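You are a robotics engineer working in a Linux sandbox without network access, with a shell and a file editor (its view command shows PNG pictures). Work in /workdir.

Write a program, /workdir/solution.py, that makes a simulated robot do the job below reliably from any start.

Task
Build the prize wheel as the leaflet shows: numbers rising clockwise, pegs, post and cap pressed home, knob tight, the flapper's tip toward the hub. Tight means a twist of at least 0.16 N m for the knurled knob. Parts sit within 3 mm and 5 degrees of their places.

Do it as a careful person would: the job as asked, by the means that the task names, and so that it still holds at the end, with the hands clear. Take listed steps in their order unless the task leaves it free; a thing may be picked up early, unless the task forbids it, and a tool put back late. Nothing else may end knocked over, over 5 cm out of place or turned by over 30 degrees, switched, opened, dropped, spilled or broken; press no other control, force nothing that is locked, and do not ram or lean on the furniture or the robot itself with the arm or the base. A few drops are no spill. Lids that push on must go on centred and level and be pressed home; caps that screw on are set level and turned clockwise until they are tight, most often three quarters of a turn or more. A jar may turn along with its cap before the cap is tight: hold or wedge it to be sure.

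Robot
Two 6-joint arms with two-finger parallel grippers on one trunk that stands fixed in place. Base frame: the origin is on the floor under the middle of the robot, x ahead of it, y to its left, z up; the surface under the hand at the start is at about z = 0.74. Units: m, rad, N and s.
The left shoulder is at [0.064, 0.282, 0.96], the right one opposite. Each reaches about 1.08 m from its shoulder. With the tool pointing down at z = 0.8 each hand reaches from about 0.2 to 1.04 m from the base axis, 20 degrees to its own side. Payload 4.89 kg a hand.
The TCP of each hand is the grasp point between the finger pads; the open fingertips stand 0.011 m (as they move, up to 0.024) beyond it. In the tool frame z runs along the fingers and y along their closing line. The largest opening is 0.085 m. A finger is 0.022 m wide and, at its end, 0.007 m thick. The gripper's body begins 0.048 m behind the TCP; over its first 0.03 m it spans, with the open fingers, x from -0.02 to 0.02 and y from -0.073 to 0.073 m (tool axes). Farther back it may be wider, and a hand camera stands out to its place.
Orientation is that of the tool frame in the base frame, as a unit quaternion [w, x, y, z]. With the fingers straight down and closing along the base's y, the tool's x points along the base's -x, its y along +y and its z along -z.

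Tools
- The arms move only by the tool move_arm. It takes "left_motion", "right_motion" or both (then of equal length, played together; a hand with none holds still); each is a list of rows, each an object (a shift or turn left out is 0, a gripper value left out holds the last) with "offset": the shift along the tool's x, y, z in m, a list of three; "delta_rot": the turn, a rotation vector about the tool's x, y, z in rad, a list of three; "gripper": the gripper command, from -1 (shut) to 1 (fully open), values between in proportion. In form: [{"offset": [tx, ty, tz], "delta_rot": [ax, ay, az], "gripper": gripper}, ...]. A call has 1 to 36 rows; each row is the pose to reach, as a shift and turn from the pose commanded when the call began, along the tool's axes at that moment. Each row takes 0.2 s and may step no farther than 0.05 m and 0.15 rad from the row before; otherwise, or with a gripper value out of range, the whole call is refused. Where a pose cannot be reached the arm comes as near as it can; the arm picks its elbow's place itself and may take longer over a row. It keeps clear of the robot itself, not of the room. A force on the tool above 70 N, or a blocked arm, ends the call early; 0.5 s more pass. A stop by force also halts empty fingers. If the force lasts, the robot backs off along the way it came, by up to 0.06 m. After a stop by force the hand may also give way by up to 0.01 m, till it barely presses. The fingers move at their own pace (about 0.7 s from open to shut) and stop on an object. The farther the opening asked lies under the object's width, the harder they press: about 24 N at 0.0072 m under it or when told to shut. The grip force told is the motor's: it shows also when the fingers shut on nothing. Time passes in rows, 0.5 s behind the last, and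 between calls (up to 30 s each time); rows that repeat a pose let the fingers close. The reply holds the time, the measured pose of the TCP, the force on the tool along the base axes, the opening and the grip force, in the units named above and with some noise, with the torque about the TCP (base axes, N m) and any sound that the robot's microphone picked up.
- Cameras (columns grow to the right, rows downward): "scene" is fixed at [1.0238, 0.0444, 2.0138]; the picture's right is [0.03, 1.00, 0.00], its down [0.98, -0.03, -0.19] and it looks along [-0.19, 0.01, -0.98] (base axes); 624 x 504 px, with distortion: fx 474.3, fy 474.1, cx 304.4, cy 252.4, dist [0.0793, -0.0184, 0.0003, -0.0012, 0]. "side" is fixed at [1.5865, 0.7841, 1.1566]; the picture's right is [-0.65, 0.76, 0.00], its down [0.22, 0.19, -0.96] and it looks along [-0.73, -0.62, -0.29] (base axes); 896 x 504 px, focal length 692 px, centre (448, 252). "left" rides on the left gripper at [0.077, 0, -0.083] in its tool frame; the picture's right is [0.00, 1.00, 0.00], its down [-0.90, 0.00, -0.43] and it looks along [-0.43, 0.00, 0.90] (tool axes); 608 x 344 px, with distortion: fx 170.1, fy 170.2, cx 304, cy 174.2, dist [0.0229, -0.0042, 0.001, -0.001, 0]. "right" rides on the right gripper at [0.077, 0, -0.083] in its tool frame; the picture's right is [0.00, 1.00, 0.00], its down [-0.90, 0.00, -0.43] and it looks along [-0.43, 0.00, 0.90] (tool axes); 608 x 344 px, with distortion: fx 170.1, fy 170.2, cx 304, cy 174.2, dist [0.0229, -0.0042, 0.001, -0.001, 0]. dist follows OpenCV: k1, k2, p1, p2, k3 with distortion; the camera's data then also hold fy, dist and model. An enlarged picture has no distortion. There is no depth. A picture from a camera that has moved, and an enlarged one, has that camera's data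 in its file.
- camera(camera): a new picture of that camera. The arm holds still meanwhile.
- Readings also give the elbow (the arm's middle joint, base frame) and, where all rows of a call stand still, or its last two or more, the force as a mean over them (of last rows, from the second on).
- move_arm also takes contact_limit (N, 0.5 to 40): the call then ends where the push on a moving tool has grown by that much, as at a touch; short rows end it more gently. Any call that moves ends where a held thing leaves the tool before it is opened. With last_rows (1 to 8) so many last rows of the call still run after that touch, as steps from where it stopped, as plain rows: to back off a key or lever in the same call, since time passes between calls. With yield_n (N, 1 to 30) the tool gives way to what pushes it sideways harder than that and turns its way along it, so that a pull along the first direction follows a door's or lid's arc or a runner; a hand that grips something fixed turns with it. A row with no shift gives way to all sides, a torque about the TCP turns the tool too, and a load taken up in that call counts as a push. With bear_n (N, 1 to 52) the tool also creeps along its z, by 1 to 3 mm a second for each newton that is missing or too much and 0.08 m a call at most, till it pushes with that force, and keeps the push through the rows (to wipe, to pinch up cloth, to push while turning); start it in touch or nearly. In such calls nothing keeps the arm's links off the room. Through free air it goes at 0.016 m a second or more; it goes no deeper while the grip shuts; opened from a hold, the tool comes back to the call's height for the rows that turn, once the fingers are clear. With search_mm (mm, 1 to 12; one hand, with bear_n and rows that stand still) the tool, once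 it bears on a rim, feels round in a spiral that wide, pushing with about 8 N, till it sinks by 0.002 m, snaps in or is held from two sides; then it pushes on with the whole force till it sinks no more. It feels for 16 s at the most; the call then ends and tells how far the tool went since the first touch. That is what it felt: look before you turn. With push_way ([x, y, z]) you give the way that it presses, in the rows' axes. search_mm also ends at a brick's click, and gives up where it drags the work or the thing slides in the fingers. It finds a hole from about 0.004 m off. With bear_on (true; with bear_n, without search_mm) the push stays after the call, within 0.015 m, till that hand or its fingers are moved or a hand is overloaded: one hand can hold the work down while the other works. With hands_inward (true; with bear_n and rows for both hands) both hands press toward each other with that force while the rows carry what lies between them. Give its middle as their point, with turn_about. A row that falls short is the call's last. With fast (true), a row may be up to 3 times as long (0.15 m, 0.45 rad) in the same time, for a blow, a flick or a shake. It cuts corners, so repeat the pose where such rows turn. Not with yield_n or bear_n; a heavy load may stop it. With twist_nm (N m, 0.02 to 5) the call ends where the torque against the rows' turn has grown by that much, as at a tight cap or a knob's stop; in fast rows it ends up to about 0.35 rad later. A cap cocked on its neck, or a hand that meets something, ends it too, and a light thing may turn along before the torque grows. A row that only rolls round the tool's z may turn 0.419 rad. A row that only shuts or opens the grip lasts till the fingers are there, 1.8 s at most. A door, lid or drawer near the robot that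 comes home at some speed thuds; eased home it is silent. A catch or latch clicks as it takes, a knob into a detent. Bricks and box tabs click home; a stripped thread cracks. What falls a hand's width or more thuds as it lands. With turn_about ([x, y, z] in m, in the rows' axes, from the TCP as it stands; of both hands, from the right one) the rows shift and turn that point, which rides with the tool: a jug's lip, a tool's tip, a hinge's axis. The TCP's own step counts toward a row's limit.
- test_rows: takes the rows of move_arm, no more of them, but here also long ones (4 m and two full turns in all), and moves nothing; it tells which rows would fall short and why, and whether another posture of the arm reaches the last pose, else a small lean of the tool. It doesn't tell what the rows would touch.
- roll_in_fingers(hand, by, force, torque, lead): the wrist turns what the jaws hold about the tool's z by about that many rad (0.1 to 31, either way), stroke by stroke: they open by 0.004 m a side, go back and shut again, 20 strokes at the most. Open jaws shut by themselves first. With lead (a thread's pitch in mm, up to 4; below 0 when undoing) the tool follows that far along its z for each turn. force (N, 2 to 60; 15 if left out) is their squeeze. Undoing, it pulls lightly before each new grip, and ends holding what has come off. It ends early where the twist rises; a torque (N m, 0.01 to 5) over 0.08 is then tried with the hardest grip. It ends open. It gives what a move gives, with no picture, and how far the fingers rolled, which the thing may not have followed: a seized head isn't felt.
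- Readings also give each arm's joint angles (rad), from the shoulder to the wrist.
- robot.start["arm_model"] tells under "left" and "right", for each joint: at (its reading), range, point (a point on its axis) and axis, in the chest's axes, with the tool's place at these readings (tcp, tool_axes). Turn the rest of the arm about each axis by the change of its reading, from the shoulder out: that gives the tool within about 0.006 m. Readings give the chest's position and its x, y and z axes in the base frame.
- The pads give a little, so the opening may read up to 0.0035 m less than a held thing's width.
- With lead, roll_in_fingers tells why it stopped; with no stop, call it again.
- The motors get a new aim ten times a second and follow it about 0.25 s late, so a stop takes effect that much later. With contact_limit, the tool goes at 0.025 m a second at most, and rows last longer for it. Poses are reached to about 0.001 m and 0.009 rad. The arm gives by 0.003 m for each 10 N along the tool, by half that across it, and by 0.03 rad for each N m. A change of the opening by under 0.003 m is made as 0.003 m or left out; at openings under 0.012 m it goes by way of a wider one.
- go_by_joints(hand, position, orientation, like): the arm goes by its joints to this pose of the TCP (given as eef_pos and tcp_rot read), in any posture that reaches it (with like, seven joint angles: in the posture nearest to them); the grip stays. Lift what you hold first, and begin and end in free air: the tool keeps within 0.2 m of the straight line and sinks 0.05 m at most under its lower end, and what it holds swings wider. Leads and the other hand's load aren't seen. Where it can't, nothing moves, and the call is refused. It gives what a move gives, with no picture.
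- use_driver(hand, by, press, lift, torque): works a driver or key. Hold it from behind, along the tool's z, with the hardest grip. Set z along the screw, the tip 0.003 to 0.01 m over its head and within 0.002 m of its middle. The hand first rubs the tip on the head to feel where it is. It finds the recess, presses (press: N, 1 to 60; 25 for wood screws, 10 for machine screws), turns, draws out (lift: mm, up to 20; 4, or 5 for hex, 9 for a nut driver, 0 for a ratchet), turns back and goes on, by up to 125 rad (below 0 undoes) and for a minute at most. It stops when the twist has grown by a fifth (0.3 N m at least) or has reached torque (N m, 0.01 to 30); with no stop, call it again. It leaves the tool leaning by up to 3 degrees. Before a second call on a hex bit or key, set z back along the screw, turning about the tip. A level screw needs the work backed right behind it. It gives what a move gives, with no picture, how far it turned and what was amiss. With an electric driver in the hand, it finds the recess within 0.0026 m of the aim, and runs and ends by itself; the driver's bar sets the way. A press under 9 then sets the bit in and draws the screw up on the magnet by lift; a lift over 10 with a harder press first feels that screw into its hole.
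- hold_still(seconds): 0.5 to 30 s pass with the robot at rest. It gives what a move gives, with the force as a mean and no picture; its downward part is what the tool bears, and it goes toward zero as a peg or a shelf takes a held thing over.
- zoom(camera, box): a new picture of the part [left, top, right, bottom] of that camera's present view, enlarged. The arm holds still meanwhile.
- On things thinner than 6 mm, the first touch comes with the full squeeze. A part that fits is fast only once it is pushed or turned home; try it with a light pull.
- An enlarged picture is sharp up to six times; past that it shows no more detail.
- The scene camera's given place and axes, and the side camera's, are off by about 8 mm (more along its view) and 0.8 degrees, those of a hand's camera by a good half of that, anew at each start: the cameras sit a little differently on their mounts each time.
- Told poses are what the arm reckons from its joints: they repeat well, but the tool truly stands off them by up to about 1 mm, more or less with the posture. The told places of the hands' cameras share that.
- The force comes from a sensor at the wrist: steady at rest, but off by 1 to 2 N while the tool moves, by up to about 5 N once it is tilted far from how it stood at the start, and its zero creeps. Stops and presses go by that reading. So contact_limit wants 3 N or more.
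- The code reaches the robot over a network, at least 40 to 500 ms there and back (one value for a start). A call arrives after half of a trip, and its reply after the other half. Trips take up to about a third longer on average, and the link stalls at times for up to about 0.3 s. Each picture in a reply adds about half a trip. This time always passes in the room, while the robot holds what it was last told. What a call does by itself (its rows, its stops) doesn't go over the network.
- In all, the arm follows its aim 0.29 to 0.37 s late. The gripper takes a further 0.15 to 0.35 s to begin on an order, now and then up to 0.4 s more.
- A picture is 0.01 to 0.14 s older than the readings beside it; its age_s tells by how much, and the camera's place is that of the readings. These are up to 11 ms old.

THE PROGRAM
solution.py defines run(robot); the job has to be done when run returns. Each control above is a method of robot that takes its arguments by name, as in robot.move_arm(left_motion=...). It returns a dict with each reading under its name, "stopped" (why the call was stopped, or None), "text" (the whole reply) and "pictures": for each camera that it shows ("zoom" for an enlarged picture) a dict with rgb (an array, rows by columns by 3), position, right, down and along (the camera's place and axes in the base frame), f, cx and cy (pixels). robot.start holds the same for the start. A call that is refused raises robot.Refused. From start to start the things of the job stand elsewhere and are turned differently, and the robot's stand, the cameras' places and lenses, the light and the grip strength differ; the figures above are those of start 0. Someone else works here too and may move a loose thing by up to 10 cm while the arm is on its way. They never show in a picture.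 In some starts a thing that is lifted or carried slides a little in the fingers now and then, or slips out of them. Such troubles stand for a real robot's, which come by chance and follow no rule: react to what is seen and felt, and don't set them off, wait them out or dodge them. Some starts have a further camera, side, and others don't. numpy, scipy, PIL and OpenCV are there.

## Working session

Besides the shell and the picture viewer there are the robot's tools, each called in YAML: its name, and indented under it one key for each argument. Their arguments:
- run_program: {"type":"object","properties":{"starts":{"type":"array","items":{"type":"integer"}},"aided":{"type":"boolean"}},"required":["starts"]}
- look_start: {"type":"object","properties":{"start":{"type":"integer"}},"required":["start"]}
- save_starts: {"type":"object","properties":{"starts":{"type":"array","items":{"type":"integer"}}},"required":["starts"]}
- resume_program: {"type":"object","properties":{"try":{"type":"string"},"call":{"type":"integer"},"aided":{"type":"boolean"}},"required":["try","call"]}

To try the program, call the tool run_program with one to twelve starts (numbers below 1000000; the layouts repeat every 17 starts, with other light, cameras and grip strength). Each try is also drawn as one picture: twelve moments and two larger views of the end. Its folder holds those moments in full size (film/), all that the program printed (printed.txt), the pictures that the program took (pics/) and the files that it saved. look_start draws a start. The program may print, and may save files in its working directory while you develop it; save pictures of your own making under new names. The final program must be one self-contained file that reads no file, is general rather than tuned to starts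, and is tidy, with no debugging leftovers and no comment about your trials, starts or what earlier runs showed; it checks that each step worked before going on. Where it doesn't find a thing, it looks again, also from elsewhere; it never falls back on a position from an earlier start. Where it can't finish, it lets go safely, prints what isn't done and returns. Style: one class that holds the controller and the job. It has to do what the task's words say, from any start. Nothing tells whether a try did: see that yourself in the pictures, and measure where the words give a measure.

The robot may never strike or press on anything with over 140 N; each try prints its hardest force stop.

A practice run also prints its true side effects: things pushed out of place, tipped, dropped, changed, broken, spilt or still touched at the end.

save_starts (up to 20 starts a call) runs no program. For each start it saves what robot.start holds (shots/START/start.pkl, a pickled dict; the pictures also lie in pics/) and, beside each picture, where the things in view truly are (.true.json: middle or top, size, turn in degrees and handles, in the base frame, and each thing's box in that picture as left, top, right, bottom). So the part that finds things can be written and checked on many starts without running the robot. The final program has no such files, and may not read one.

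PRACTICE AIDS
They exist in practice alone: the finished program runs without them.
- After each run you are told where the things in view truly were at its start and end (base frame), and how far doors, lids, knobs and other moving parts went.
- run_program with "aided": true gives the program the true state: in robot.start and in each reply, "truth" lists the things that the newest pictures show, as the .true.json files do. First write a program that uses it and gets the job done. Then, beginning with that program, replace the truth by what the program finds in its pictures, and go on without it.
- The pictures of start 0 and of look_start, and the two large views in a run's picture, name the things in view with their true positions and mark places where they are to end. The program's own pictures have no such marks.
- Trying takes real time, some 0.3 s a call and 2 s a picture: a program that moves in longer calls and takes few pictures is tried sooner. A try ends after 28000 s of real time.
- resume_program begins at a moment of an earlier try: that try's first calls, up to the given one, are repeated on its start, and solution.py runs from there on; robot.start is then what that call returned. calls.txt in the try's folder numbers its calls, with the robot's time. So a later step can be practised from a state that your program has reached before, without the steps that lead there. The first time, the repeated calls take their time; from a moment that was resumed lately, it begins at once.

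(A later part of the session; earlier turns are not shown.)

```bash
cd /workdir; cat src/i_job.py src/z_dev.py build.py pr.sh
```

```text
    # ------------------------------------------------------------ handling

    def opening(self, hand, tool, width, solids):
        """The widest useful opening around a part for which the fingers have room."""
        for spare in np.array([20, 14, 10, 8]) * MM:
            if self.room(hand, tool[None], hand_spheres(width + spare), solids).min() > 2.5 * MM:
                return width + spare
        return width + 6 * MM

    @staticmethod
    def alike(name, T, like):
        """Of the poses that are all the same as T for a round part, the one nearest to like."""
        return T @ turn(z=heading(inverse(T) @ like)) if KINDS[name].turns == 1 or name in PEGS else T

    def take(self, move):
        """Looks at a part from above, grips it and lifts it."""
        hand, name, hold = move.hand, move.name, move.hold
        tool = move.part @ hold.tool
        self.travel(hand, shift(z=HOVER + KINDS[name].rest[2, 3]) @ tool, hold.width + 20 * MM)
        if not self.measure(hand, name):
            raise Trouble(f"the {name} isn't where it was")
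        part = self.alike(name, self.things[name].T, move.part)
        tool, solids = part @ hold.tool, self.solids([name])
        if norm(twist_between(move.part, part)[3:]) > 0.5 or np.isinf(self.effort(hand, tool[None], hold.width + 6 * MM, solids)):
            return False
        self.go(hand, shift(z=CLOSE + carry(part, KINDS[name].corners)[:, 2].max() - part[2, 3] - 10 * MM) @ tool,
                self.opening(hand, tool, hold.width, solids))
        self.slide(hand, tool, contact_limit=6)
        self.note("at grasp", twist_between(tool, self.tool(hand)) / MM, self.force(hand))
        if self.tool(hand)[2, 3] > tool[2, 3] + 2.5 * MM:
            self.go(hand, shift(z=HOVER) @ tool)
            raise Trouble(f"the fingers met something at the {name}")
        self.relax(hand)
        self.grip(hand, 0)
        self.note("grip", self.width(hand), hold.width, self.force(hand))
        if abs(self.width(hand) + 1.5 * MM - hold.width) > 3.5 * MM:
            self.grip(hand, hold.width + 8 * MM)
            self.go(hand, shift(z=HOVER) @ tool)
            raise Trouble(f"the fingers missed the {name}")
        grip = inverse(self.tool(hand)) @ self.things[name].T
        grip[1, 3] = inverse(hold.tool)[1, 3]
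        self.held = Record(hand=hand, name=name, grip=grip, width=self.width(hand))
        self.go(hand, shift(z=HOVER) @ tool, pace=0.5)
        return True

    def let_go(self):
        """Opens the fingers and lifts them off."""
        hand, name = self.held.hand, self.held.name
        self.relax(hand)
        width, self.held = self.held.width + 1.5 * MM, None
        self.grip(hand, self.opening(hand, self.tool(hand), width, self.solids([name])))
        self.go(hand, shift(z=HOVER) @ self.tool(hand), pace=0.5)

    def goal_for(self, place, planned):
        """The tool's pose that brings the held part to a place, near to the planned pose of the tool."""
        return self.alike(self.held.name, place, planned @ self.held.grip) @ inverse(self.held.grip)

    def lower(self, place, planned, entry, depth):
        """Lowers the held part onto a place till it touches, with a last look at it just before it can
        meet a rim. Returns how high above the place it stopped."""
        hand, name = self.held.hand, self.held.name
        self.slide(hand, shift(z=entry + 8 * MM) @ self.goal_for(place, planned), contact_limit=5)
        self.measure_load()
        goal = self.goal_for(place, planned)
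        if np.isinf(self.effort(hand, goal[None], self.held.width + 2 * MM, self.solids([name]))):
            raise Trouble(f"the {name} has slid too far in the fingers")
        over = shift(z=entry + 5 * MM) @ goal
        self.follow(hand, [*self.line(self.tool(hand), over), *self.line(over, shift(z=-depth) @ goal)], contact_limit=5)
        self.note("down", name, self.height_over(place) / MM, self.force(hand), twist_between(goal, self.tool(hand)) / MM)
        return self.height_over(place)

    def height_over(self, place):
        return self.things[self.held.name].T[2, 3] - place[2, 3]

    def set_down(self, place):
        """Lays the held part on a free place of the table."""
        name, planned = self.held.name, place @ inverse(self.held.grip)
        self.travel(self.held.hand, shift(z=25 * MM) @ planned)
        self.slide(self.held.hand, shift(z=-6 * MM) @ planned, contact_limit=4)
        self.note("laid", name, self.height_over(place) / MM)
        self.let_go()
        self.set_thing(name, place)

    def lay_aside(self):
        """Lays the held part down wherever the hand can do so best."""
        hand, name = self.held.hand, self.held.name
        places = np.vstack([shift(*spot, TABLE) @ spins(12) @ KINDS[name].rest for spot in self.free_spots(name)])
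        costs = self.effort(hand, places @ inverse(self.held.grip), self.held.width + 8 * MM, self.solids([name]))
        self.set_down(places[costs.argmin()])

    def push(self, hand, force, **options):
        """Bears straight down with a force."""
        way = (-self.tool(hand)[2, :3]).tolist()
        rows = self.rows(hand, [self.tool(hand)] * 8)
        reply = self.call("move_arm", **{hand + "_motion": rows}, bear_n=force, push_way=way, **options)
        self.note("push", force, reply["stopped"], self.force(hand), [line for line in reply["text"].splitlines() if "touch" in line or "heard" in line])

    def fit(self, move):
        """Brings the held part into its seat and lets it go."""
        hand, name = move.hand, move.name
        host, fitting = SEATS[name][0], FITTINGS[name]
        for attempt in range(3):
            self.travel(hand, shift(z=fitting.entry + 30 * MM) @ self.things[host].T @ move.seat @ move.hold.tool)
            if name != "wheel":
                self.measure_work(hand)
            place = self.things[host].T @ move.seat
            self.heard = ""
            height = self.lower(self.rocked(name, place), place @ move.hold.tool, fitting.entry, 4 * MM)
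            if height > fitting.within and attempt:
                self.push(hand, 8, search_mm=4)
                self.relax(hand)
                self.slide(hand, shift(z=-4 * MM - self.height_over(place)) @ self.tool(hand), contact_limit=5)
                height = self.height_over(place)
                self.note("searched", name, height / MM, self.force(hand))
            if height < fitting.within:
                break
            self.go(hand, shift(z=fitting.entry + 30 * MM - height) @ self.tool(hand), pace=0.5)
        else:
            raise Trouble(f"the {name} doesn't go into its seat")
        if fitting.press:
            self.slide(hand, shift(z=-height - (5.5 if name in PEGS else 2) * MM) @ self.tool(hand), contact_limit=12)
            self.note("stuck", name, self.height_over(place) / MM, self.force(hand), self.heard)
        if name == "knob":
            self.screw(hand, place)
        place = self.alike(name, place, self.things[name].T)
        self.let_go()
        self.set_thing(name, place, inverse(self.things[host].T) @ place)
        if "snap" in self.heard:
            self.home.add(name)
        self.measure_work(hand)
        if name != "wheel":
            self.inspect(hand, name)

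    def rocked(self, name, place):
        """A peg's place as it leans when the wheel rocks under the push on its rim."""
        if name not in PEGS:
            return place
        mouth = place @ shift(z=10 * MM)
        axis = np.cross(UP, unit((place - self.things["wheel"].T)[:3, 3]))
        return nudged(mouth, np.r_[0, 0, 0, axis * 2 * DEG]) @ shift(z=-10 * MM)

    def screw(self, hand, place):
        self.push(hand, 4)
        self.note("knob at", self.height_over(place) / MM)
        held, self.held = self.held, None
        for _ in range(2):
            reply = self.call("roll_in_fingers", hand=hand, by=25, lead=1.25, torque=0.25, force=30)
            self.note("rolled", (self.tool(hand) @ held.grip)[2, 3] - place[2, 3], self.force(hand), [l for l in reply["text"].splitlines() if ":" not in l or l.split(":")[0] not in self.robot.start or "torque" in l or "time" in l])
        self.held = held
        self.held.width = 0.0326
        self.home.add("knob")

    def press_home(self, name):
        """Presses on a part's top with the shut fingertips till it snaps in."""
        top = shift(z=KINDS[name].corners[:, 2].max()) @ DOWN @ shift(z=-fingertip(0))
        solids = self.solids([name])
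        options = [(cost + 0.1 * np.abs(joints - self.joints_for(hand, self.tool(hand))).sum(), hand, spin)
                   for hand in HANDS for tools in [self.things[name].T @ ROUND @ top]
                   for spin, cost, joints in zip(ROUND, self.effort(hand, tools, 0, solids), self.joints_for(hand, tools))]
        cost, hand, spin = min(options, key=lambda option: option[0])
        if np.isinf(cost):
            raise Trouble(f"no hand can press on the {name}")
        self.travel(hand, shift(z=30 * MM) @ self.things[name].T @ spin @ top, 0)
        self.measure_work(hand)
        tool, self.heard = self.things[name].T @ spin @ top, ""
        self.follow(hand, [*self.line(self.tool(hand), shift(z=14 * MM) @ tool), shift(z=-8 * MM) @ tool], contact_limit=5)
        self.note("touched", name, twist_between(tool, self.tool(hand)) / MM, self.force(hand))
        for force in (20, 32):
            if "snap" not in self.heard:
                self.push(hand, force)
                self.note("pressed", name, twist_between(tool, self.tool(hand)) / MM)
        self.go(hand, shift(z=30 * MM + norm(self.force(hand)) * GIVE) @ tool, pace=0.3)
        self.home.add(name)

    def turn_wheel(self, angle):
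        """Turns the mounted wheel by its hub."""
        wheel, hold = self.things["wheel"].T, KINDS["wheel"].holds[len(KINDS["wheel"].holds) // 2]
        sweep = np.linspace(0, angle, int(abs(angle) / (15 * DEG)) + 2)
        options = []
        for hand in HANDS:
            for spin in ROUND:
                tools = np.array([wheel @ spin @ turn(z=a) @ shift(z=4 * MM) @ hold.tool for a in sweep])
                jump = np.abs(np.diff(self.joints_for(hand, tools)[:, 5])).max() > 1
                far = norm(self.tool(hand)[:3, 3] - wheel[:3, 3])
                cost = self.effort(hand, tools, hold.width + 6 * MM, self.solids()).max()
                options.append((np.inf if jump else cost + 0.3 * far, hand, tools[0]))
        cost, hand, tool = min(options, key=lambda option: option[0])
        if np.isinf(cost):
            raise Trouble("no hand can turn the wheel")
        self.travel(hand, shift(z=HOVER) @ tool, hold.width + 8 * MM)
        self.measure_work(hand)
        wheel, goal = self.things["wheel"].T, wheel @ turn(z=angle)
        tool = pose((*wheel[:2, 3], tool[2, 3]), tool[:3, :3])
        self.go(hand, shift(z=CLOSE) @ tool)
        self.slide(hand, tool, contact_limit=6)
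        self.grip(hand, hold.width - 4 * MM)
        self.slide(hand, nudged(self.tool(hand), np.r_[0, 0, 0, 0, 0, angle]))
        self.note("turned", self.force(hand), self.reading[hand + "_ft_torque"])
        self.grip(hand, hold.width + 8 * MM)
        self.move_thing("wheel", wheel @ turn(z=angle))
        self.go(hand, shift(z=HOVER) @ self.tool(hand), pace=0.5)
        self.measure_work(hand)

    # ------------------------------------------------------------ the job

    def advance(self, names):
        """Makes the next move toward fitting the easiest of some alike parts."""
        for name in self.in_the_way() if names == ["wheel"] else ():
            move = self.plan(name, aside=True)
            if move:
                self.note("plan aside", move)
                return self.take(move) and self.set_down(move.place)
        if not any(name in self.things for name in names):
            raise Trouble(f"the {names[0]} isn't to be seen")
        moves = [move for move in (self.plan(name) for name in names if name in self.things) if move]
        if not moves:
            raise Trouble(f"no hand can take the {names[0]}")
        move = min(moves, key=lambda move: move.cost)
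        self.note("plan", move)
        if getattr(move, "turn", 0):
            self.turn_wheel(move.turn)
        elif self.take(move):
            self.set_down(move.place) if hasattr(move, "place") else self.fit(move)

    def recover(self):
        """Gets the hands clear and empty, and finds the loose parts anew."""
        for hand in HANDS:
            if self.tool(hand)[2, 3] < TABLE + 0.13:
                self.slide(hand, shift(z=HOVER) @ self.tool(hand), pace=0.5)
        if self.held:
            self.lay_aside()
        self.survey()

    def next_move(self):
        """Does the next thing of the leaflet's first open step. Returns whether anything was left to do."""
        for names in STEPS:
            loose = [name for name in names if not self.fitted(name)]
            proud = [name for name in names if FITTINGS[name].press and name not in self.home]
            if loose:
                self.advance(loose)
            elif proud:
                self.press_home(proud[0])
            else:
                continue
            return True
        return False

    def build(self):
        if self.table is None:
            self.get_bearings()
        troubles, troubled = 0, False
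        while troubles < 8:
            try:
                if troubled:
                    self.recover()
                troubled = False
                self.checkpoint()
                if not self.next_move():
                    return
            except Trouble as trouble:
                print("trouble:", trouble)
                troubles, troubled = troubles + 1, True


def run(robot):
    WheelBuilder(robot).build()


# ======== development hooks (not part of the final program)
import base64, pickle, time, traceback, zlib
np.set_printoptions(precision=2, suppress=True, linewidth=200)
STATE = None
STOP = None


class Dev(WheelBuilder):
    calls = 0
    shots = 0
    truth = {}

    def call(self, control, **arguments):
        self.calls += 1
        reply = super().call(control, **arguments)
        if reply.get("stopped"):
            print("   stop:", str(reply["stopped"])[:110])
        if reply.get("truth"):
            self.truth = reply["truth"]
        return reply

    def note(self, *args):
        out, T = [], None
        for a in args:
            if isinstance(a, np.ndarray) and a.shape == (4, 4):
                T = a
                out.append("(%.1f %.1f %.1f h%.1f t%.1f)" % (*(a[:3, 3] * 1000 - (0, 0, 740)), heading(a) / DEG, np.arccos(min(a[2, 2], 1)) / DEG))
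            elif isinstance(a, Record) and hasattr(a, "rgb"):
                im = np.clip(np.maximum(a.rgb, 0) ** (1 / GAMMA) * 255 - 14, 0, 255).astype(np.uint8)[:, :, ::-1].copy()
                for p in self.seen_edges(a, KINDS[args[1]].body, T)[1]:
                    cv2.circle(im, (int(p[0] * 16), int(p[1] * 16)), 10, (255, 0, 255), -1, cv2.LINE_AA, 4)
                self.shots += 1
                tag = "v%03d_%s_%s" % (self.shots, args[0], args[1].replace(" ", ""))
                cv2.imwrite(tag + ".jpg", im)
                keep = {**vars(a), "rgb": a.rgb.astype(np.float16)}
                pickle.dump((keep, args[1], T, {n: (t.T, t.seat) for n, t in self.things.items()}, self.held and vars(self.held), {h: self.tool(h) for h in HANDS}), open(tag + ".pkl", "wb"))
                out.append("v%03d" % self.shots)
            elif isinstance(a, Record):
                out.append("%s %s tilt %d w%.0f cost %.1f turn %d %s" % (a.name, a.hand, round(a.hold.tilt / DEG), a.hold.width / MM, a.cost, round(getattr(a, "turn", 0) / DEG), a.place[:2, 3] if hasattr(a, "place") else ""))
            elif isinstance(a, float):
                out.append("%.4g" % a)
            elif isinstance(a, np.ndarray) and args[0] in ('calibrate', 'adjust') and a.shape == (3,):
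                out.append(str(a * 1000))
            else:
                out.append(str(a))
        if args[0] != "find":
            print("[%d %.0fs]" % (self.calls, self.reading["time"]), *out)

    def checkpoint(self):
        keep = {k: v for k, v in vars(self).items() if k not in ("robot", "lens")}
        keep["reading"] = {k: v for k, v in self.reading.items() if k != "pictures"}
        keep["things"] = {n: (t.T, t.seat) for n, t in self.things.items()}
        keep["lens"] = {c: Record(**{**vars(v), "rgb": None}) for c, v in self.lens.items()}
        pickle.dump(keep, open("state%04d.pkl" % self.calls, "wb"))
        print("== checkpoint", self.calls, "real %.0f" % (time.time() - BEGAN))
        if STOP and self.fitted(STOP):
            raise KeyboardInterrupt


def run(robot):
    global BEGAN
    BEGAN = time.time()
    if STATE:
        job = Dev.__new__(Dev)
        vars(job).update(pickle.loads(zlib.decompress(base64.b64decode(STATE))))
        job.home = getattr(job, 'home', set()); job.heard = ''
        job.robot, things, job.things = robot, job.things, {}
        for name, (T, seat) in things.items():
            job.set_thing(name, T, seat)
        job.reading.update(robot.start)
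    else:
        job = Dev(robot)
    try:
        job.build()
    except KeyboardInterrupt:
        pass
    except Exception:
        print(traceback.format_exc()[-700:])
    print("real %.0f s, %d calls" % (time.time() - BEGAN, job.calls))
    print("\n" * 1900)
"""python3 build.py [final] [state=FILE] [stop=NAME] [extra=FILE]"""
import sys,glob,re,base64,zlib
opt=dict(a.split('=') if '=' in a else (a,1) for a in sys.argv[1:])
src=''.join(open(f).read() for f in sorted(glob.glob('/workdir/src/[a-y]_*.py')))
if 'final' in opt:
    src=''.join(l for l in src.splitlines(True) if not re.match(r'\s*self\.(note|checkpoint)\(',l))
else:
    dev=open('/workdir/src/z_dev.py').read()
    if 'state' in opt: dev=dev.replace('STATE = None','STATE = %r'%base64.b64encode(zlib.compress(open(opt['state'],'rb').read())).decode())
    if 'stop' in opt: dev=dev.replace('STOP = None','STOP = %r'%opt['stop'])
    src+=dev
    if 'extra' in opt: src+=open(opt['extra']).read()
open('/workdir/solution.py','w').write(src)
compile(src,'solution.py','exec')
print(len(src.splitlines()),'lines')
#!/bin/bash
grep -v '^ *$' runs/$1*/printed.txt | grep -v 'stop: stopped in row . (.* hand): the force on the tool changed' | grep -v '^    \|^  File' | cut -c1-${2:-200}
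```

```bash
cd /workdir; cat src/e_fit.py src/f_find.py
```

```text
    # ------------------------------------------------------------ fitting shapes to pictures

    @staticmethod
    def view_of(picture):
        """A picture as a pinhole view with smooth, nearly linear colours."""
        rgb, f = np.asarray(picture["rgb"], np.uint8), float(picture["f"])
        if picture.get("dist") is not None:
            K = np.array([[f, 0, picture["cx"]], [0, picture.get("fy", f), picture["cy"]], [0, 0, 1]])
            rgb = cv2.undistort(rgb, K, np.asarray(picture["dist"], float), None, K * [[1], [f / K[1, 1]], [1]])
        rgb = cv2.GaussianBlur(((rgb.astype(np.float32) + DARK) / 255) ** GAMMA, (0, 0), 0.8)
        axes = Rotation.from_matrix(np.array([picture["right"], picture["down"], picture["along"]]).T)
        told = pose(picture["position"], axes.as_matrix())
        centre = np.array([picture["cx"], picture["cy"] * f / picture.get("fy", f)]) + PIXEL_SHIFT
        return Record(rgb=rgb, told=told, pose=told, f=f, centre=centre, size=np.array(rgb.shape[1::-1]),
                      arms=[], screens=[])

    @staticmethod
    def project(view, points):
        local = (points - view.pose[:3, 3]) @ view.pose[:3, :3]
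        return view.centre + view.f * local[..., :2] / np.maximum(local[..., 2:], 1e-3)

    @staticmethod
    def sample(image, pixels):
        flat = np.asarray(pixels, np.float32).reshape(-1, 2)
        square = np.resize(flat, (len(flat) // 512 + 1, 512, 2))
        values = cv2.remap(image, square, None, cv2.INTER_LINEAR, borderMode=cv2.BORDER_REPLICATE)
        return values.reshape(-1, *image.shape[2:])[:len(flat)].reshape(*pixels.shape[:-1], *image.shape[2:])

    def seen_edges(self, view, body, T):
        """The shape's edge points that the view should show, their pixels and edge normals."""
        eye = view.pose[:3, 3]
        points, tangents = outline_of(body, carry(inverse(T), eye))
        points, tangents = carry(T, points), tangents @ T[:3, :3].T
        pixels = self.project(view, points)
        keep = (pixels > 4).all(1) & (pixels < view.size - 5).all(1)
        keep[keep] = ~hidden(view.screens, points[keep], eye)
        keep[keep] = ~hidden(view.arms, eye + 1.4 * (points[keep] - eye), eye)  # also before the fingers' own edges
        points, pixels = points[keep], pixels[keep]
        along = unit(self.project(view, points + tangents[keep] * 1e-4) - pixels)
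        return points, pixels, along[:, ::-1] * (1, -1)

    def edge_rows(self, view, body, T, reach):
        """How a twist of the shape moves its edges, how far the picture's lie off them, and their weights."""
        points, pixels, normals = self.seen_edges(view, body, T)
        if len(points) < 12:
            return np.zeros((0, 6)), np.zeros(0), np.zeros(0)
        steps = np.arange(-reach - 2, reach + 3)
        line = pixels[:, None] + normals[:, None] * steps[:, None]
        along = normals[:, None, ::-1] * (1, -1)
        profile = sum(self.sample(view.rgb, line + along * k) for k in (-1.5, 0, 1.5))
        profile = profile / profile.mean(1, keepdims=True) @ COLOUR_PLANES.T / GAMMA
        slope = norm(profile[:, 2:] - profile[:, :-2]) / 2
        before, middle, after = slope[:, :-2], slope[:, 1:-1], slope[:, 2:]
        peak = (middle >= before) & (middle > after) & (middle > EDGE_FLOOR)
        merit = peak * np.sqrt(middle) * np.exp(-0.5 * (steps[2:-2] / (0.7 * reach)) ** 2)
        index = np.arange(len(points)), merit.argmax(1)
        a, b, c = before[index], middle[index], after[index]
        miss = steps[2:-2][index[1]] + 0.5 * (a - c) / np.minimum(a - 2 * b + c, -1e-9)
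        weight = peak[index] * b / (b + 2 * EDGE_FLOOR)
        local = (points - view.pose[:3, 3]) @ view.pose[:3, :3]
        pull = np.c_[normals, -(normals * local[:, :2]).sum(1) / local[:, 2]] * view.f / local[:, 2:]
        pull = pull @ view.pose[:3, :3].T
        return np.c_[pull, np.cross(points - T[:3, 3], pull)], np.where(peak[index], miss, 0), weight

    @staticmethod
    def robust_step(rows, miss, weight, amounts, reach):
        """The change of the amounts, each likely within one, that best explains the misses."""
        step = np.zeros(len(amounts))
        for _ in range(4):
            w = weight / (1 + ((miss - rows @ step) / (0.4 * reach)) ** 2)
            step = np.linalg.solve(rows.T @ (rows * w[:, None]) + np.eye(len(step)), rows.T @ (w * miss) - amounts)
        return step

    def refine(self, views, body, T, freedom, reaches=(6, 4, 3, 2, 2)):
        """Fits the shape's pose to the edges. The rows of freedom are the likely twists.

        Returns the pose and how well the pictures bear it out, from 0 to 1."""
        amounts, start, support = np.zeros(len(freedom)), T, 0.0
        for reach in reaches:
            rows, miss, weight = map(np.concatenate, zip(*[self.edge_rows(v, body, T, reach) for v in views]))
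            if not len(rows):
                return start, 0.0
            rows = rows @ freedom.T
            step = self.robust_step(rows, miss, weight * min(1, 60 * len(views) / len(rows)), amounts, reach)
            amounts += step
            T = nudged(start, amounts @ freedom)
            support = float(np.mean(np.minimum(1.5 * weight, 1) * (np.abs(miss - rows @ step) < 1.5)))
        return T, support

    def sweep(self, view, body, T, twists, blur):
        """A few of T's twisted copies: those whose outlines lie on the strongest edges, the best first."""
        points, _, normals = self.seen_edges(view, body, T)
        if len(points) < 12:
            return [T]
        pick = slice(None, None, len(points) // 120 + 1)
        arms, normals = points[pick] - T[:3, 3], normals[pick]
        turns = Rotation.from_rotvec(twists[:, 3:]).as_matrix()
        pixels = self.project(view, arms @ turns.transpose(0, 2, 1) + (T[:3, 3] + twists[:, :3])[:, None])
        smooth = np.log(cv2.GaussianBlur(view.rgb, (0, 0), blur)) @ COLOUR_PLANES.T / GAMMA
        jump = norm(self.sample(smooth, pixels + normals * blur) - self.sample(smooth, pixels - normals * blur))
        merit, best = (jump / (jump + 0.15)).mean(1), []
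        while len(best) < 4 and merit.max() > 0:
            best.append(merit.argmax())
            merit[norm(pixels - pixels[best[-1]]).mean(1) < 2.5 * blur] = 0
        return [nudged(T, twists[k]) for k in best] or [T]

    def match(self, view, body, T, slide, swing=0.0, steps=8):
        """Finds a shape that stands within slide and swing of T, at T's height."""
        scale = view.f / norm(T[:3, 3] - view.pose[:3, 3])
        step = max(slide / steps, 1.5 / scale)
        angles = span(swing, step / norm(body.edges[:, :3]).max())
        twists = grid(span(slide, step), span(slide, step), [0], [0], [0], angles)
        T = self.sweep(view, body, T, twists, max(0.7 * step * scale, 1.2))[0]
        freedom = np.diag([4 * MM, 4 * MM, 0.3 * MM, 0, 0, 0.1 if swing else 0])
        return self.refine([view], body, T, freedom, (int(1.5 * step * scale) + 1, 4, 3, 2, 2))

    # ------------------------------------------------------------ finding things on the table

    def chart(self, views):
        """The table from above: each cell's colour against that of the bare table around it."""
        cells = np.c_[grid(*map(np.arange, CHART_SIZE)) * CELL + CHART_CORNER, np.full(np.prod(CHART_SIZE), CHART_LEVEL)]
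        total = np.zeros((*CHART_SIZE, 4), np.float32)
        for view in views:
            pixels = self.project(view, cells).reshape(*CHART_SIZE, 2).astype(np.float32)
            weight = np.clip(np.minimum(pixels, view.size - 1 - pixels).min(-1), 0, 99).astype(np.float32)
            weight *= (view.f / norm(cells - view.pose[:3, 3]).reshape(CHART_SIZE) * MM) ** 4
            weight[self.shadow(view.arms, view.pose[:3, 3], 3)] = 0
            total += np.dstack([cv2.remap(view.rgb, pixels, None, cv2.INTER_LINEAR), weight > 0]) * weight[..., None]
        shown = total[..., 3] > 0
        light = np.log(np.maximum(total[..., :3], 1e-15) / np.maximum(total[..., 3:], 1e-12)) / GAMMA
        smooth = cv2.GaussianBlur(light, (0, 0), 0.8)
        slope = np.hypot(cv2.Sobel(smooth, -1, 1, 0), cv2.Sobel(smooth, -1, 0, 1)).max(-1) / 8
        flat = cv2.morphologyEx(np.uint8(shown & (slope < 0.02)), cv2.MORPH_OPEN, np.ones((5, 5), np.uint8))
        bare = self.largest(flat)
        limits = [np.flatnonzero(count > 0.4 * count.max())[[0, -1]] for count in
                  (np.ptp(np.where(bare, k, k[bare].mean()), axis=1 - a) * (bare.mean(1 - a) > 0.1)
                   for a, k in enumerate(np.indices(CHART_SIZE)[::-1]))]
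        top = np.zeros(CHART_SIZE, bool)
        top[slice(*limits[0]), slice(*limits[1])] = True
        known = np.dstack([light, np.ones(CHART_SIZE, np.float32)]) * (bare & top)[..., None]
        around = cv2.GaussianBlur(known, (0, 0), 6) + 0.02 * cv2.GaussianBlur(known, (0, 0), 20) \
            + 1e-4 * known.mean((0, 1))
        return Record(tones=(light - around[..., :3] / around[..., 3:]) @ TONE_PLANES.T, free=top & shown,
                      bare=bare, views=views, limits=np.array(limits).T * CELL + CHART_CORNER)

    @staticmethod
    def largest(mask):
        _, labels, sizes, _ = cv2.connectedComponentsWithStats(np.uint8(mask), connectivity=4)
        return labels == 1 + np.r_[sizes[1:, cv2.CC_STAT_AREA], 0].argmax()

    @staticmethod
    def shadow(solids, eye, border=0):
        """The chart's cells that the solids cover, as seen from the eye."""
        mask = np.zeros(CHART_SIZE, np.uint8)
        for s in solids:
            rays = s.corners - eye
            flat = eye[:2] + rays[:, :2] * (eye[2] - CHART_LEVEL) / np.maximum(-rays[:, 2:], 0.01)
            cells = np.int32(np.round(8 * (flat - CHART_CORNER)[:, ::-1] / CELL))
            cv2.fillConvexPoly(mask, cv2.convexHull(np.ascontiguousarray(cells)), 1, shift=3)
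        return cv2.dilate(mask, np.ones((2 * border + 1,) * 2, np.uint8)) > 0

    @staticmethod
    def likeness(tones, colour):
        middle, spread = COLOURS[colour]
        return np.float32(1 / (1 + (((tones - middle) / spread) ** 2).sum(-1) ** 2))

    def spot(self, chart, sort):
        """The free place whose colours best fill the sort's outline and end there: pose and merit."""
        like = self.likeness(chart.tones, sort.colour) * chart.free
        solids = placed(sort.body.solids, sort.rest)
        half = int(sort.radius / CELL) + 6
        patch = cv2.boxFilter(like, -1, (half, half))
        rows, columns = np.nonzero(patch >= 0.25 * patch.max())
        first = np.maximum([rows.min() - half, columns.min() - half], 0)
        like = like[first[0]:rows.max() + half, first[1]:columns.max() + half]
        best = (-1.0,)
        for spin in spins(sort.turns):
            inside = np.zeros((2 * half + 1,) * 2, np.uint8)
            for s in placed(solids, spin):
                cells = np.int32(np.round(8 * (s.corners[:, 1::-1] / CELL + half)))
                cv2.fillConvexPoly(inside, cv2.convexHull(np.ascontiguousarray(cells)), 1, shift=3)
            border = cv2.dilate(inside, np.ones((7, 7), np.uint8)) - inside
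            kernel = np.float32(inside / inside.sum() - 0.7 * border / border.sum())
            _, merit, _, cell = cv2.minMaxLoc(cv2.filter2D(like, -1, kernel, borderType=cv2.BORDER_CONSTANT))
            if merit > best[0]:
                best = merit, shift(*(CHART_CORNER + (first + cell[::-1]) * CELL), TABLE) @ spin @ sort.rest
        return best[::-1]

    def spot_leaflet(self, chart):
        """The leaflet's foot is the straight edge that its bluish paper turns toward the base."""
        paper = np.uint8((chart.tones[..., 1:].sum(-1) < -0.06) & chart.free)
        for change, size in ((cv2.MORPH_OPEN, 2), (cv2.MORPH_CLOSE, 5)):
            paper = cv2.morphologyEx(paper, change, np.ones((size, size), np.uint8))
        outline = cv2.findContours(np.uint8(self.largest(paper)), cv2.RETR_EXTERNAL, cv2.CHAIN_APPROX_NONE)[0]
        points = np.vstack(outline or [np.zeros((1, 1, 2))])[:, 0, ::-1] * CELL + CHART_CORNER
        facing = np.arctan2(*(self.things["base"].T[:2, 3] - points.mean(0))[::-1])
        lines = []
        for angle in facing + span(40 * DEG, 0.5 * DEG):
            ahead = points @ polar(1, angle)
            lines += [(angle, points[np.abs(ahead - level) < 3 * MM]) for level in ahead.max() - np.arange(40) * CELL]
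        angle, foot = max(lines, key=lambda line: len(line[1]))
        middle = np.percentile(foot, (2, 98), axis=0).mean(0)
        return shift(*middle, TABLE) @ turn(z=angle) @ LEAN, len(foot) * CELL / 0.42

    def best_view(self, views, T, radius):
        """The most enlarged view that shows this much around T, else the one that shows the most."""
        def worth(view):
            pixel, scale = self.project(view, T[:3, 3]), view.f / norm(T[:3, 3] - view.pose[:3, 3])
            room = np.minimum(pixel, view.size - pixel).min() / scale
            return min(room, radius), round(np.log(scale), 1), room
        return max(views, key=worth)

    def find(self, chart, name):
        """Looks for a thing in the free part of the chart. Returns its pose, or None."""
        sort = KINDS[name]
        if name == "post" and "rack" in self.things:
            rack = self.things["rack"].T
            guesses, merit = [rack @ shift(end * POST_IN_RACK * MM, 0, 15 * MM) for end in (-1, 1)], 1.0
        else:
            T, merit = self.spot_leaflet(chart) if name == "leaflet" else self.spot(chart, sort)
            guesses = [T, T @ shift(z=40 * MM) @ turn(x=np.pi)] if sort.body is PEG else [T]
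        fits = []
        for T in guesses:
            view = self.best_view(chart.views, T, min(sort.radius, 0.22))
            view.screens = self.solids(without=[name])
            slide = np.clip(0.15 * sort.radius, 3 * MM, 9 * MM)
            fits.append(self.match(view, sort.body, T, slide, 0 if sort.turns == 1 else 2.5 / sort.turns))
        T, support = max(fits, key=lambda fit: fit[1])
        self.note("find", name, merit, support)
        return T if merit > 0.2 and support > 0.4 else None

    def chart_things(self, views, names):
        """Finds the named things, the large ones first, beside all others. Returns those not found."""
        chart = self.chart(views)
        for name in names:
            self.things.pop(name, None)
        order = [name for name in KINDS if name in names]
        for name in [None] + order:
            T = name and self.find(chart, name)
            if T is not None:
                self.set_thing(name, T)
            for eye in {tuple(view.pose[:3, 3]) for view in views}:
                chart.free &= ~self.shadow(self.solids(), np.array(eye), 1)
        return [name for name in order if name not in self.things], chart
```

```bash
cd /workdir; cat src/g_plan.py src/h_eye.py
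```

```text
    # ------------------------------------------------------------ planning

    def seats(self, name):
        """The poses, in the frame of the thing that takes it, in which the part may be fitted."""
        host, seats = SEATS[name]
        if name in SEGMENTS[1:]:
            first = self.things[SEGMENTS[0]].seat
            seats = np.array([turn(z=-60 * DEG * SEGMENTS.index(name)) @ first])
        for peg in PEGS if name in PEGS else ():
            if self.fitted(peg):
                seats = seats[norm(seats[:, :3, 3] - self.things[peg].seat[:3, 3]) > 20 * MM]
        return host, seats

    def hold_costs(self, name, poses, solids, wanted=True, spare=6 * MM):
        """For each hand, grasp and pose of the part, the effort of holding it there."""
        holds = KINDS[name].holds
        costs = np.full((2, len(holds), len(poses)), np.inf)
        for k, hand in enumerate(HANDS):
            for width in {hold.width for hold in holds}:
                chosen = np.flatnonzero(np.broadcast_to(wanted, costs.shape[:2])[k] & [hold.width == width for hold in holds])
                if len(chosen):
                    tools = np.vstack([poses @ holds[g].tool for g in chosen])
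                    costs[k, chosen] = self.effort(hand, tools, width + spare, solids).reshape(len(chosen), -1)
        return costs

    def takes(self, name, T, solids):
        """The alike poses of a part that rests at T, and the effort of taking it by each hand and grasp."""
        sort = KINDS[name]
        poses = T @ ROUND if sort.turns == 1 else T[None]
        leaning = np.array([abs(hold.tilt) / (45 * DEG) for hold in sort.holds]) * (0.1 if name in PEGS else 0.9)
        return poses, self.hold_costs(name, poses, solids) + leaning[:, None]

    @staticmethod
    def fit_holds(name):
        """Which grasps will do for fitting a part. A leaning hand has to see the part from its side."""
        tools = np.array([hold.tool for hold in KINDS[name].holds])
        lean = np.arccos(-tools[:, 2, 2].clip(-1, 1))
        return lean < 1 * DEG if name == "knob" else (lean < 25 * DEG) | ((lean < 66 * DEG) & (tools[:, 2, 0] < 0))

    def finishes(self, name, wanted):
        """For each hand and grasp the least effort of fitting the part, its seat, and by how much the
        wheel has to be turned first."""
        host, seats = self.seats(name)
        wanted = wanted & self.fit_holds(name)
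        start = self.things[host].T
        best = Record(cost=np.full(wanted.shape, np.inf), seat=np.zeros((*wanted.shape, 4, 4)), turn=np.zeros(wanted.shape))
        period = 360 if name in SEGMENTS[1:] or (name in PEGS and len(seats) < len(SEATS[name][1])) else 60
        for angle in wrap(np.arange(0, period if host == "wheel" else 1, 30) * DEG, period * DEG):
            self.move_thing(host, start @ turn(z=angle))
            costs = self.hold_costs(name, self.things[host].T @ seats, self.solids([name]), wanted)
            least = costs.min(2) + (angle != 0) * (TURN_COST + 0.1 * abs(angle))
            better = least < best.cost
            best.cost[better], best.seat[better], best.turn[better] = least[better], seats[costs.argmin(2)][better], angle
            if best.cost.min() < TURN_COST and not wanted.all():
                break
        self.move_thing(host, start)
        return best

    def free_spots(self, name, count=14):
        """Places on the table, near the arms, where the part is in nothing's way."""
        spots = grid(*[np.arange(low + 0.08, high - 0.08, 0.02) for low, high in self.table.T])
        centres = np.c_[spots, np.full(len(spots), TABLE + 8 * MM)]
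        solids = self.solids([name]) + placed(BUILT, self.things["base"].T)
        spare = gaps(solids, centres, np.full(len(spots), KINDS[name].radius), 0.06)
        far = np.array([norm(spots - (SHOULDER * MIRROR[hand])[:2]) for hand in HANDS])
        chosen = []
        for distance in (far.max(0), far[0] + 0.5 * far[1], far[1] + 0.5 * far[0]):
            merit = np.where(spare > 15 * MM, 3 * spare - distance, -np.inf)
            for _ in range(count // 3):
                for spot in chosen:
                    merit[norm(spots - spot) < 0.07] = -np.inf
                if np.isfinite(merit.max()):
                    chosen.append(spots[merit.argmax()])
        return chosen

    def plan(self, name, aside=False):
        """The part's next move: into its seat, else to a place from where it can get there. None if no
        hand can take it."""
        sort, solids = KINDS[name], self.solids([name])
        poses, take = self.takes(name, self.things[name].T, solids)
        first = take.min(2)
        if not np.isfinite(first).any():
            return None

        def move(costs, **rest):
            k, g = np.unravel_index(costs.argmin(), costs.shape)
            return Record(name=name, hand=HANDS[k], hold=sort.holds[g], part=poses[take[k, g].argmin()],
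                          cost=costs[k, g], **{key: value[k, g] for key, value in rest.items()})

        best = Record(cost=np.inf)
        if not aside:
            end = self.finishes(name, np.isfinite(first))
            best = move(first + end.cost, seat=end.seat, turn=end.turn)
            if best.cost < STAGE_COST + first.min() + 1:
                return best
            last = self.finishes(name, np.ones(first.shape, bool)).cost
        else:
            last = np.where([self.fit_holds(name)] * 2, 0, np.inf)
        for spot in self.free_spots(name):
            poses_there = shift(*spot, TABLE) @ spins(12) @ sort.rest
            there = self.hold_costs(name, poses_there, solids, np.isfinite(first) | np.isfinite(last))
            onward = (there + last[..., None]).min((0, 1))
            costs = first[..., None] + there + (onward.min() if sort.turns == 1 else onward) + STAGE_COST
            if costs.min() < best.cost:
                best = move(costs.min(2), place=poses_there[costs.argmin(2)])
        return best if np.isfinite(best.cost) else None

    def in_the_way(self):
        """The loose parts that would be hard to take once the wheel is on the base."""
        wheel = placed(BUILT, self.things["base"].T)
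        names, order = [], [name for name in sum(STEPS[2:], []) if name in self.things]
        for k, name in enumerate(order):
            T = self.things[name].T
            if gaps(wheel, T[None, :3, 3], np.array([KINDS[name].radius]), 1.0)[0] < 0.08 and name != "post":
                others = self.solids(["wheel", *order[:k + 1]])
                before, after = (self.takes(name, T, solids)[1].min() for solids in (others, others + wheel))
                if after > before + 0.7:
                    names.append(name)
        return names

    # ------------------------------------------------------------ looking

    def snap(self, camera, box=None):
        reply = self.call("zoom", camera=camera, box=[float(b) for b in box]) if box else self.call("camera", camera=camera)
        view = self.view_of(reply["pictures"]["zoom" if box else camera])
        view.pose = view.told @ self.trim[camera]
        for hand in HANDS:
            view.arms += placed(fingers(self.width(hand)) if hand == camera else HAND, self.tool(hand))
        return view

    def look(self, camera, centre, radius):
        """An enlarged view of what lies within a radius of a point."""
        lens = self.lens[camera]
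        lens.pose = (self.tool(camera) @ self.mount[camera] if camera in HANDS else lens.told) @ self.trim[camera]
        around = self.project(lens, centre + radius * BEVELS)
        share = np.clip((np.ptp(around, axis=0) / lens.size).max(), 1 / 6, 1)
        corner = np.clip((around.min(0) + around.max(0) - share * lens.size) / 2, 0, (1 - share) * lens.size)
        return self.snap(camera, [*corner, *(corner + share * lens.size)])

    def overview(self):
        """The scene camera's whole view and enlarged parts of it, with the arms out of the way."""
        size = self.lens["scene"].size
        return [self.snap("scene")] + [self.snap("scene", [*corner * size, *(corner + 0.4) * size])
                                       for corner in grid((0, 0.3, 0.6), (0, 0.3, 0.6))]

    def adjust(self, camera, views, found, spread):
        """Trims a camera so that all its views show the base at one pose. found: where each shows it now."""
        start, trim, amounts = self.things["base"].T, self.trim[camera], np.zeros(12)
        for reach in (30, 6, 4, 3, 2, 2):
            T, fits = nudged(start, (amounts * spread)[:6]), []
            for view, guess in zip(views, found or [T] * len(views)):
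                rows, miss, weight = self.edge_rows(view, BASE, guess, 3 if found else reach)
                axes, lever = view.pose[:3, :3], guess[:3, 3] - view.pose[:3, 3]
                by_camera = -np.c_[rows[:, :3] @ axes, (rows[:, 3:] + np.cross(lever, rows[:, :3])) @ axes]
                fits.append((np.c_[rows, by_camera] * spread, miss + rows @ twist_between(T, guess), weight * 0.3))
            rows, miss, weight = map(np.concatenate, zip(*fits))
            amounts += self.robust_step(rows, miss, weight, amounts, reach)
            self.trim[camera], found = trim @ nudged(np.eye(4), (amounts * spread)[6:]), None
            for view in views:
                view.pose = view.told @ self.trim[camera]
        self.set_thing("base", nudged(start, (amounts * spread)[:6]))
        support = np.mean((weight > 0) & (np.abs(miss) < 1.5)) if len(miss) else 0
        self.note("adjust", camera, support, twist_between(np.eye(4), self.trim[camera]) / MM, self.things["base"].T[:3, 3])
        if support < 0.4:
            raise Trouble(f"the {camera} camera doesn't show the base clearly")

    def vantages(self, hand, centre, distance, room):
        """Roomy poses of the tool from which its camera sees a point, the easiest first."""
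        tools = np.array([shift(*centre) @ turn(z=yaw) @ DOWN @ turn(x=side) @ turn(y=tilt) @ shift(-0.03, 0, -distance)
                          for yaw, side, tilt in grid(np.arange(0, 360, 20), (-15, 0, 15), (-25, -12, 0, 15)) * DEG])
        joints = self.joints_for(hand, tools)
        free = self.room(hand, tools, hand_spheres(OPEN), self.solids(), 2 * room).min(1) > room
        cost = np.abs(joints[:, 5]) + np.abs(joints[:, 3:5] - (0, np.pi / 2)).sum(1)
        able = np.flatnonzero(free & self.in_range(joints) & (joints[:, 2] > 0.4) & (np.abs(joints[:, 5]) < 2))
        return tools[able[cost[able].argsort()]]

    def calibrate(self, hand):
        """Finds how the hand's camera truly sits, from unlike views of the base."""
        tools = self.vantages(hand, self.things["base"].T[:3, 3] + 20 * MM * UP, 0.16, 40 * MM)
        if not len(tools):
            raise Trouble(f"the {hand} hand can't look at the base")
        chosen = [0]
        for _ in range(3):
            chosen.append(np.min([norm(rotvec(inverse(tools[k]) @ tools) * (2, 2, 1)) for k in chosen], 0).argmax())
        views, found = [], []
        for k in sorted(chosen, key=lambda k: self.joints_for(hand, tools[k])[5]):
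            self.travel(hand, tools[k], OPEN)
            T = self.things["base"].T
            view = self.look(hand, carry(T, np.array([25, 0, 20]) * MM), 0.13)
            view.screens = self.solids(["base"])
            T = self.match(view, BASE, T, 15 * MM if views else 45 * MM, 0.1, 12)[0]
            T, support = self.refine([view], BASE, T, np.diag([8 * MM] * 3 + [0.02] * 3), (8, 6, 4, 3, 2))
            self.note("calibrate", hand, support, T[:3, 3])
            if support > 0.4:
                views.append(view)
                found.append(T)
                self.set_thing("base", shift(*T[:2, 3], TABLE) @ turn(z=heading(T)))
        if len(views) < 3:
            raise Trouble(f"the {hand} camera doesn't find the base")
        self.adjust(hand, views, found, np.array([0.02, 0.02, 0, 0, 0, 0.1] + [5 * MM] * 3 + [0.01] * 3))

    def get_bearings(self):
        """Charts the table and brings all cameras into agreement about the base."""
        self.rise()
        views = self.overview()
        missing, chart = self.chart_things(views, list(KINDS))
        if "base" in missing:
            raise Trouble("the base isn't to be seen")
        seen = self.things["base"].T
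        close = self.look("scene", carry(seen, np.array([25, 0, 20]) * MM), 0.13)
        close.screens = self.solids(["base"])
        seen = self.refine([close], BASE, seen, np.diag([0.01, 0.01, 0.03, 0, 0, 0.05]), (8, 6, 4, 3, 2))[0]
        for hand in HANDS:
            self.calibrate(hand)
        self.adjust("scene", [close], [seen], np.array([0] * 6 + [8 * MM, 8 * MM, 25 * MM] + [0.015] * 3))
        for view in views:
            view.pose = view.told @ self.trim["scene"]
        self.table = self.chart_things(views, [name for name in KINDS if name != "base"])[1].limits

    def survey(self):
        """Finds all loose parts anew with the scene camera."""
        self.park()
        self.chart_things(self.overview(), [name for name in SEATS if not self.fitted(name)])

    def locate(self, view, name, slide):
        """Measures a thing that stands near its recorded pose. Returns whether the view shows it there."""
        sort, T = KINDS[name], self.things[name].T
        view.screens = self.solids([name])
        guesses = [T]
        if name in PEGS and not self.fitted(name):
            middle = shift(*carry(T, np.array([0, 0, 20 * MM])))
            guesses = middle @ spins(4) @ inverse(middle) @ T
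        swing = 0 if sort.turns == 1 else 2.5 / sort.turns
        fits = [self.match(view, sort.body, guess, slide, swing) for guess in guesses]
        T, support = max(fits, key=lambda fit: fit[1])
        if name == "wheel":
            T = self.wheel_turn(view, T)
        self.note("locate", name, support, T, view)
        if support > 0.55:
            self.move_thing(name, T)
        return support > 0.55

    def wheel_turn(self, view, T):
        """The wheel's pose, turned so that ribs, segments and holes lie as the view shows them."""
        riders = [name for name in SEGMENTS + PEGS if self.fitted(name)]
        view.screens = self.solids(["wheel", *riders])
        face = joined(RIBS, MOUTHS, *[moved(KINDS[name].body, self.things[name].seat) for name in riders])
        spin = np.diag([0.5 * MM, 0.5 * MM, 0, 0, 0, 0.02])
        for _ in range(2):
            T = self.sweep(view, face, T, grid(*[[0]] * 5, span(30 * DEG, 0.5 * DEG)), 1.5)[0]
            T = T @ turn(z=self.sectors_off(view, T) * 60 * DEG)
        T = self.refine([view], face, T, spin, (4, 3, 2))[0]
        return self.refine([view], shape([WHEEL.edges, MOUTHS.edges], WHEEL.cones, WHEEL.solids + face.solids), T, spin, (4, 3, 2))[0]

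    def sectors_off(self, view, T):
        """By how many sectors the wheel is turned against T, as the segments' colours tell."""
        if not self.fitted(SEGMENTS[0]):
            return 0
        first = self.things[SEGMENTS[0]].seat @ shift(z=11 * MM)
        spots = np.array([carry(T @ spin @ first, grid((-18, 0, 18), (-18, 18), [0]) * MM) for spin in spins(6)])
        pixels = self.project(view, spots)
        shown = (pixels > 0).all(-1) & (pixels < view.size).all(-1)
        shown &= ~hidden(view.arms + view.screens, spots.reshape(-1, 3), view.pose[:3, 3]).reshape(shown.shape)
        if shown.any(1).sum() < 3:
            return 0
        hues = (np.log(self.sample(view.rgb, pixels)) @ TONE_PLANES.T)[shown][:, 1:] / GAMMA
        colours = np.array([COLOURS[KINDS[name if self.fitted(name) else "wheel"].colour][0][1:] for name in SEGMENTS])
        misses = [hues - colours[(k - np.nonzero(shown)[0]) % 6] for k in range(6)]
        return int(np.argmin([norm(miss - np.median(miss, 0)).mean() + 0.04 * (k > 0) for k, miss in enumerate(misses)]))

    def measure(self, hand, name):
        """Measures a loose part and the things next to it. Returns whether the part is there."""
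        sort = KINDS[name]
        centre = carry(self.things[name].T, sort.corners.mean(0))
        view = self.look(hand, centre, sort.radius + 25 * MM)
        if not self.locate(view, name, 14 * MM):
            return False
        for other, thing in list(self.things.items()):
            near = gaps(thing.solids, centre[None], np.array([sort.radius]), 1.0)[0] < 25 * MM
            if near and other != name and thing.seat is None and other not in ("base", "leaflet", "post"):
                self.locate(view, other, 7 * MM)
        return True

    def measure_work(self, hand):
        """Measures where the base stands and how the wheel is turned on it."""
        base = self.things["base"].T
        view = self.look(hand, carry(base, np.array([20, 0, 30]) * MM), 0.125)
        if self.fitted("wheel"):
            if not self.locate(view, "wheel", 8 * MM):
                raise Trouble("the wheel isn't where it was")
            wheel = self.things["wheel"].T
            self.set_thing("base", shift(*(wheel - base)[:2, 3]) @ base)
            self.move_thing("wheel", wheel)
        elif not self.locate(view, "base", 8 * MM):
            raise Trouble("the base isn't where it was")

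    def fit_load(self, view, tool):
        """The held part's pose. It may have slid or swung between the pads since it was last seen."""
        body, T = KINDS[self.held.name].body, tool @ self.held.grip
        axes, pivot = tool[:3, :3].T, carry(tool, np.array([0, 0, fingertip(self.held.width) - 5 * MM]))
        moves = np.block([[axes, 0 * axes], [np.cross(axes, T[:3, 3] - pivot), axes]])
        slides = grid(span(10 * MM, 1 * MM), [0], span(9 * MM, 1.5 * MM), [0], span(0.24, 0.06), [0])
        blur = max(0.6 * MM * view.f / norm(pivot - view.pose[:3, 3]), 1.5)
        spin = 0.05 if self.held.name == "flapper" else 0.01
        fits = [self.refine([view], body, T, moves * np.c_[[1 * MM, 0.5 * MM, 0.5 * MM, 0.005, 0.008, spin]], (6, 4, 3, 2, 2))]
        for guess in self.sweep(view, body, T, slides @ moves, blur):
            fits.append(self.refine([view], body, guess, moves * np.c_[[2 * MM, 0.5 * MM, 2 * MM, 0.005, 0.05, spin]], (8, 6, 4, 3, 2, 2)))
        return max(fits, key=lambda fit: fit[1] - 15 * norm(carry(fit[0], body.edges[:, :3]) - carry(T, body.edges[:, :3])).mean())

    def measure_load(self):
        """Measures how the held part sits in the fingers."""
        hand, name = self.held.hand, self.held.name
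        sort, tool = KINDS[name], self.tool(hand)
        view = self.look(hand, carry(self.things[name].T, sort.corners.mean(0)), 0.7 * sort.radius + 14 * MM)
        T, support = self.fit_load(view, tool)
        self.note("load", name, support, T, view, twist_between(self.held.grip, inverse(tool) @ T) / MM)
        if support < 0.45:
            raise Trouble(f"the {name} doesn't sit in the fingers as it should")
        self.held.grip = inverse(tool) @ T
        self.set_thing(name, T)

    def inspect(self, hand, name):
        """Looks whether a part that was let go lies in its seat. If not, it counts as loose again."""
        sort, T = KINDS[name], self.things[name].T
        view = self.look(hand, carry(T, sort.corners.mean(0)), sort.radius + 14 * MM)
        view.screens = self.solids([name])
        if FITTINGS[name].press:
            heights = grid([0], [0], np.arange(0, FITTINGS[name].entry, 0.5 * MM), [0], [0], [0])
            fits = [self.refine([view], sort.body, guess, np.diag([1 * MM] * 3 + [0.03, 0.03, 0]), (8, 6, 4, 3, 2))
                    for guess in self.sweep(view, sort.body, T, heights, 3.0)]
            found, support = max(fits, key=lambda fit: fit[1])
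        else:
            found, support = self.match(view, sort.body, T, 6 * MM, 0.1 if sort.turns > 1 else 0)
        off = twist_between(T, found)
        self.note("inspect", name, support, found, view, twist_between(np.eye(4), inverse(T) @ found) / MM)
        if support < 0.45:
            del self.things[name]
            raise Trouble(f"the {name} isn't in its seat")
        if sort.turns > 1 and name not in PEGS and (norm(off[:2]) > 2 * MM or abs(off[5]) > 2.5 * DEG):
            self.set_thing(name, found)
```

resume_program:
  try: "011_start0"
  call: 153

```text
start 0: the program ran to its end; ended at 683 s after 296 calls; force stops 0; side effects: wheel peg is still touched; picture: runs/015_start0/film.png
truly, at the start (base frame, m): thrust bearing middle [0.986, 0.152, 0.745], turned -78.0 degrees; wooden wheel middle [0.892, -0.356, 0.752], turned -171.0 degrees; red segment middle [0.587, 0.289, 0.746], turned -137.0 degrees; yellow segment middle [0.529, 0.459, 0.746], turned -18.0 degrees; green segment middle [0.694, 0.461, 0.746], turned -76.0 degrees; white segment middle [0.73, 0.288, 0.746], turned 101.0 degrees; blue segment middle [0.933, 0.394, 0.746], turned 153.0 degrees; orange segment middle [0.903, 0.281, 0.746], turned -147.0 degrees; hub cover middle [0.48, -0.439, 0.748], turned 178.0 degrees; red flapper middle [0.706, 0.197, 0.745], turned 40.0 degrees; brass peg middle [0.805, -0.167, 0.745], turned 94.0 degrees; brass peg middle [0.597, -0.317, 0.745], turned -128.0 degrees; brass peg middle [0.566, 0.095, 0.745], turned 177.0 degrees; brass peg middle [0.668, -0.164, 0.745], turned -170.0 degrees; brass peg middle [0.622, -0.095, 0.745], turned -81.0 degrees; brass peg middle [0.606, -0.248, 0.745], turned 66.0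 degrees
truly, at the end (base frame, m): wooden wheel middle [0.741, -0.04, 0.784], turned -147.0 degrees; red segment middle [0.737, 0.032, 0.79], turned -177.0 degrees; yellow segment middle [0.799, 0.002, 0.792], turned 123.0 degrees; green segment middle [0.805, -0.073, 0.79], turned 62.0 degrees; white segment middle [0.741, -0.111, 0.792], turned 1.0 degrees; blue segment middle [0.68, -0.079, 0.79], turned -58.0 degrees; orange segment middle [0.677, -0.008, 0.79], turned -117.0 degrees; hub cover middle [0.48, -0.439, 0.748], turned 178.0 degrees; red flapper middle [0.706, 0.197, 0.745], turned 40.0 degrees; brass peg middle [0.631, -0.045, 0.809], turned -121.0 degrees; brass peg middle [0.8, -0.132, 0.796], turned -54.0 degrees; brass peg middle [0.79, 0.057, 0.796], turned 71.0 degrees; brass peg middle [0.681, 0.052, 0.796], turned 152.0 degrees; brass peg middle [0.622, -0.095, 0.745], turned -81.0 degrees; brass peg middle [0.691, -0.137, 0.796], turned -136.0 degrees; knurled knob middle [0.636, 0.2, 0.749], turned -81.0 degrees
l changed by as much as was asked; the commanded pose now li
[426 658s] laid peg 3 -4.403
== checkpoint 439 real 605
[439 664s] plan peg 3 left tilt 45 w10 cost 0.4 turn 0 
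[441 670s] locate peg 3 0.9113 (414.8 479.9 4.8 h29.9 t90.0) v069
[443 673s] at grasp [-0.39 -0.22  0.38 -2.67 -4.33  2.21] [-0.1  0.1  0.2]
[444 674s] grip 0.0096 0.01 [-0.2  0.2  0.2]
[447 680s] locate wheel 0.8467 (740.9 -39.6 31.5 h2.8 t0.0) v070
[449 683s] load peg 3 0.8888 (631.9 -44.4 50.2 h47.9 t1.9) v071 [ 0.75 -0.3   0.66  1.58 -0.58 -5.53]
trouble: the peg 3 has slid too far in the fingers
real 631 s, 449 calls
```

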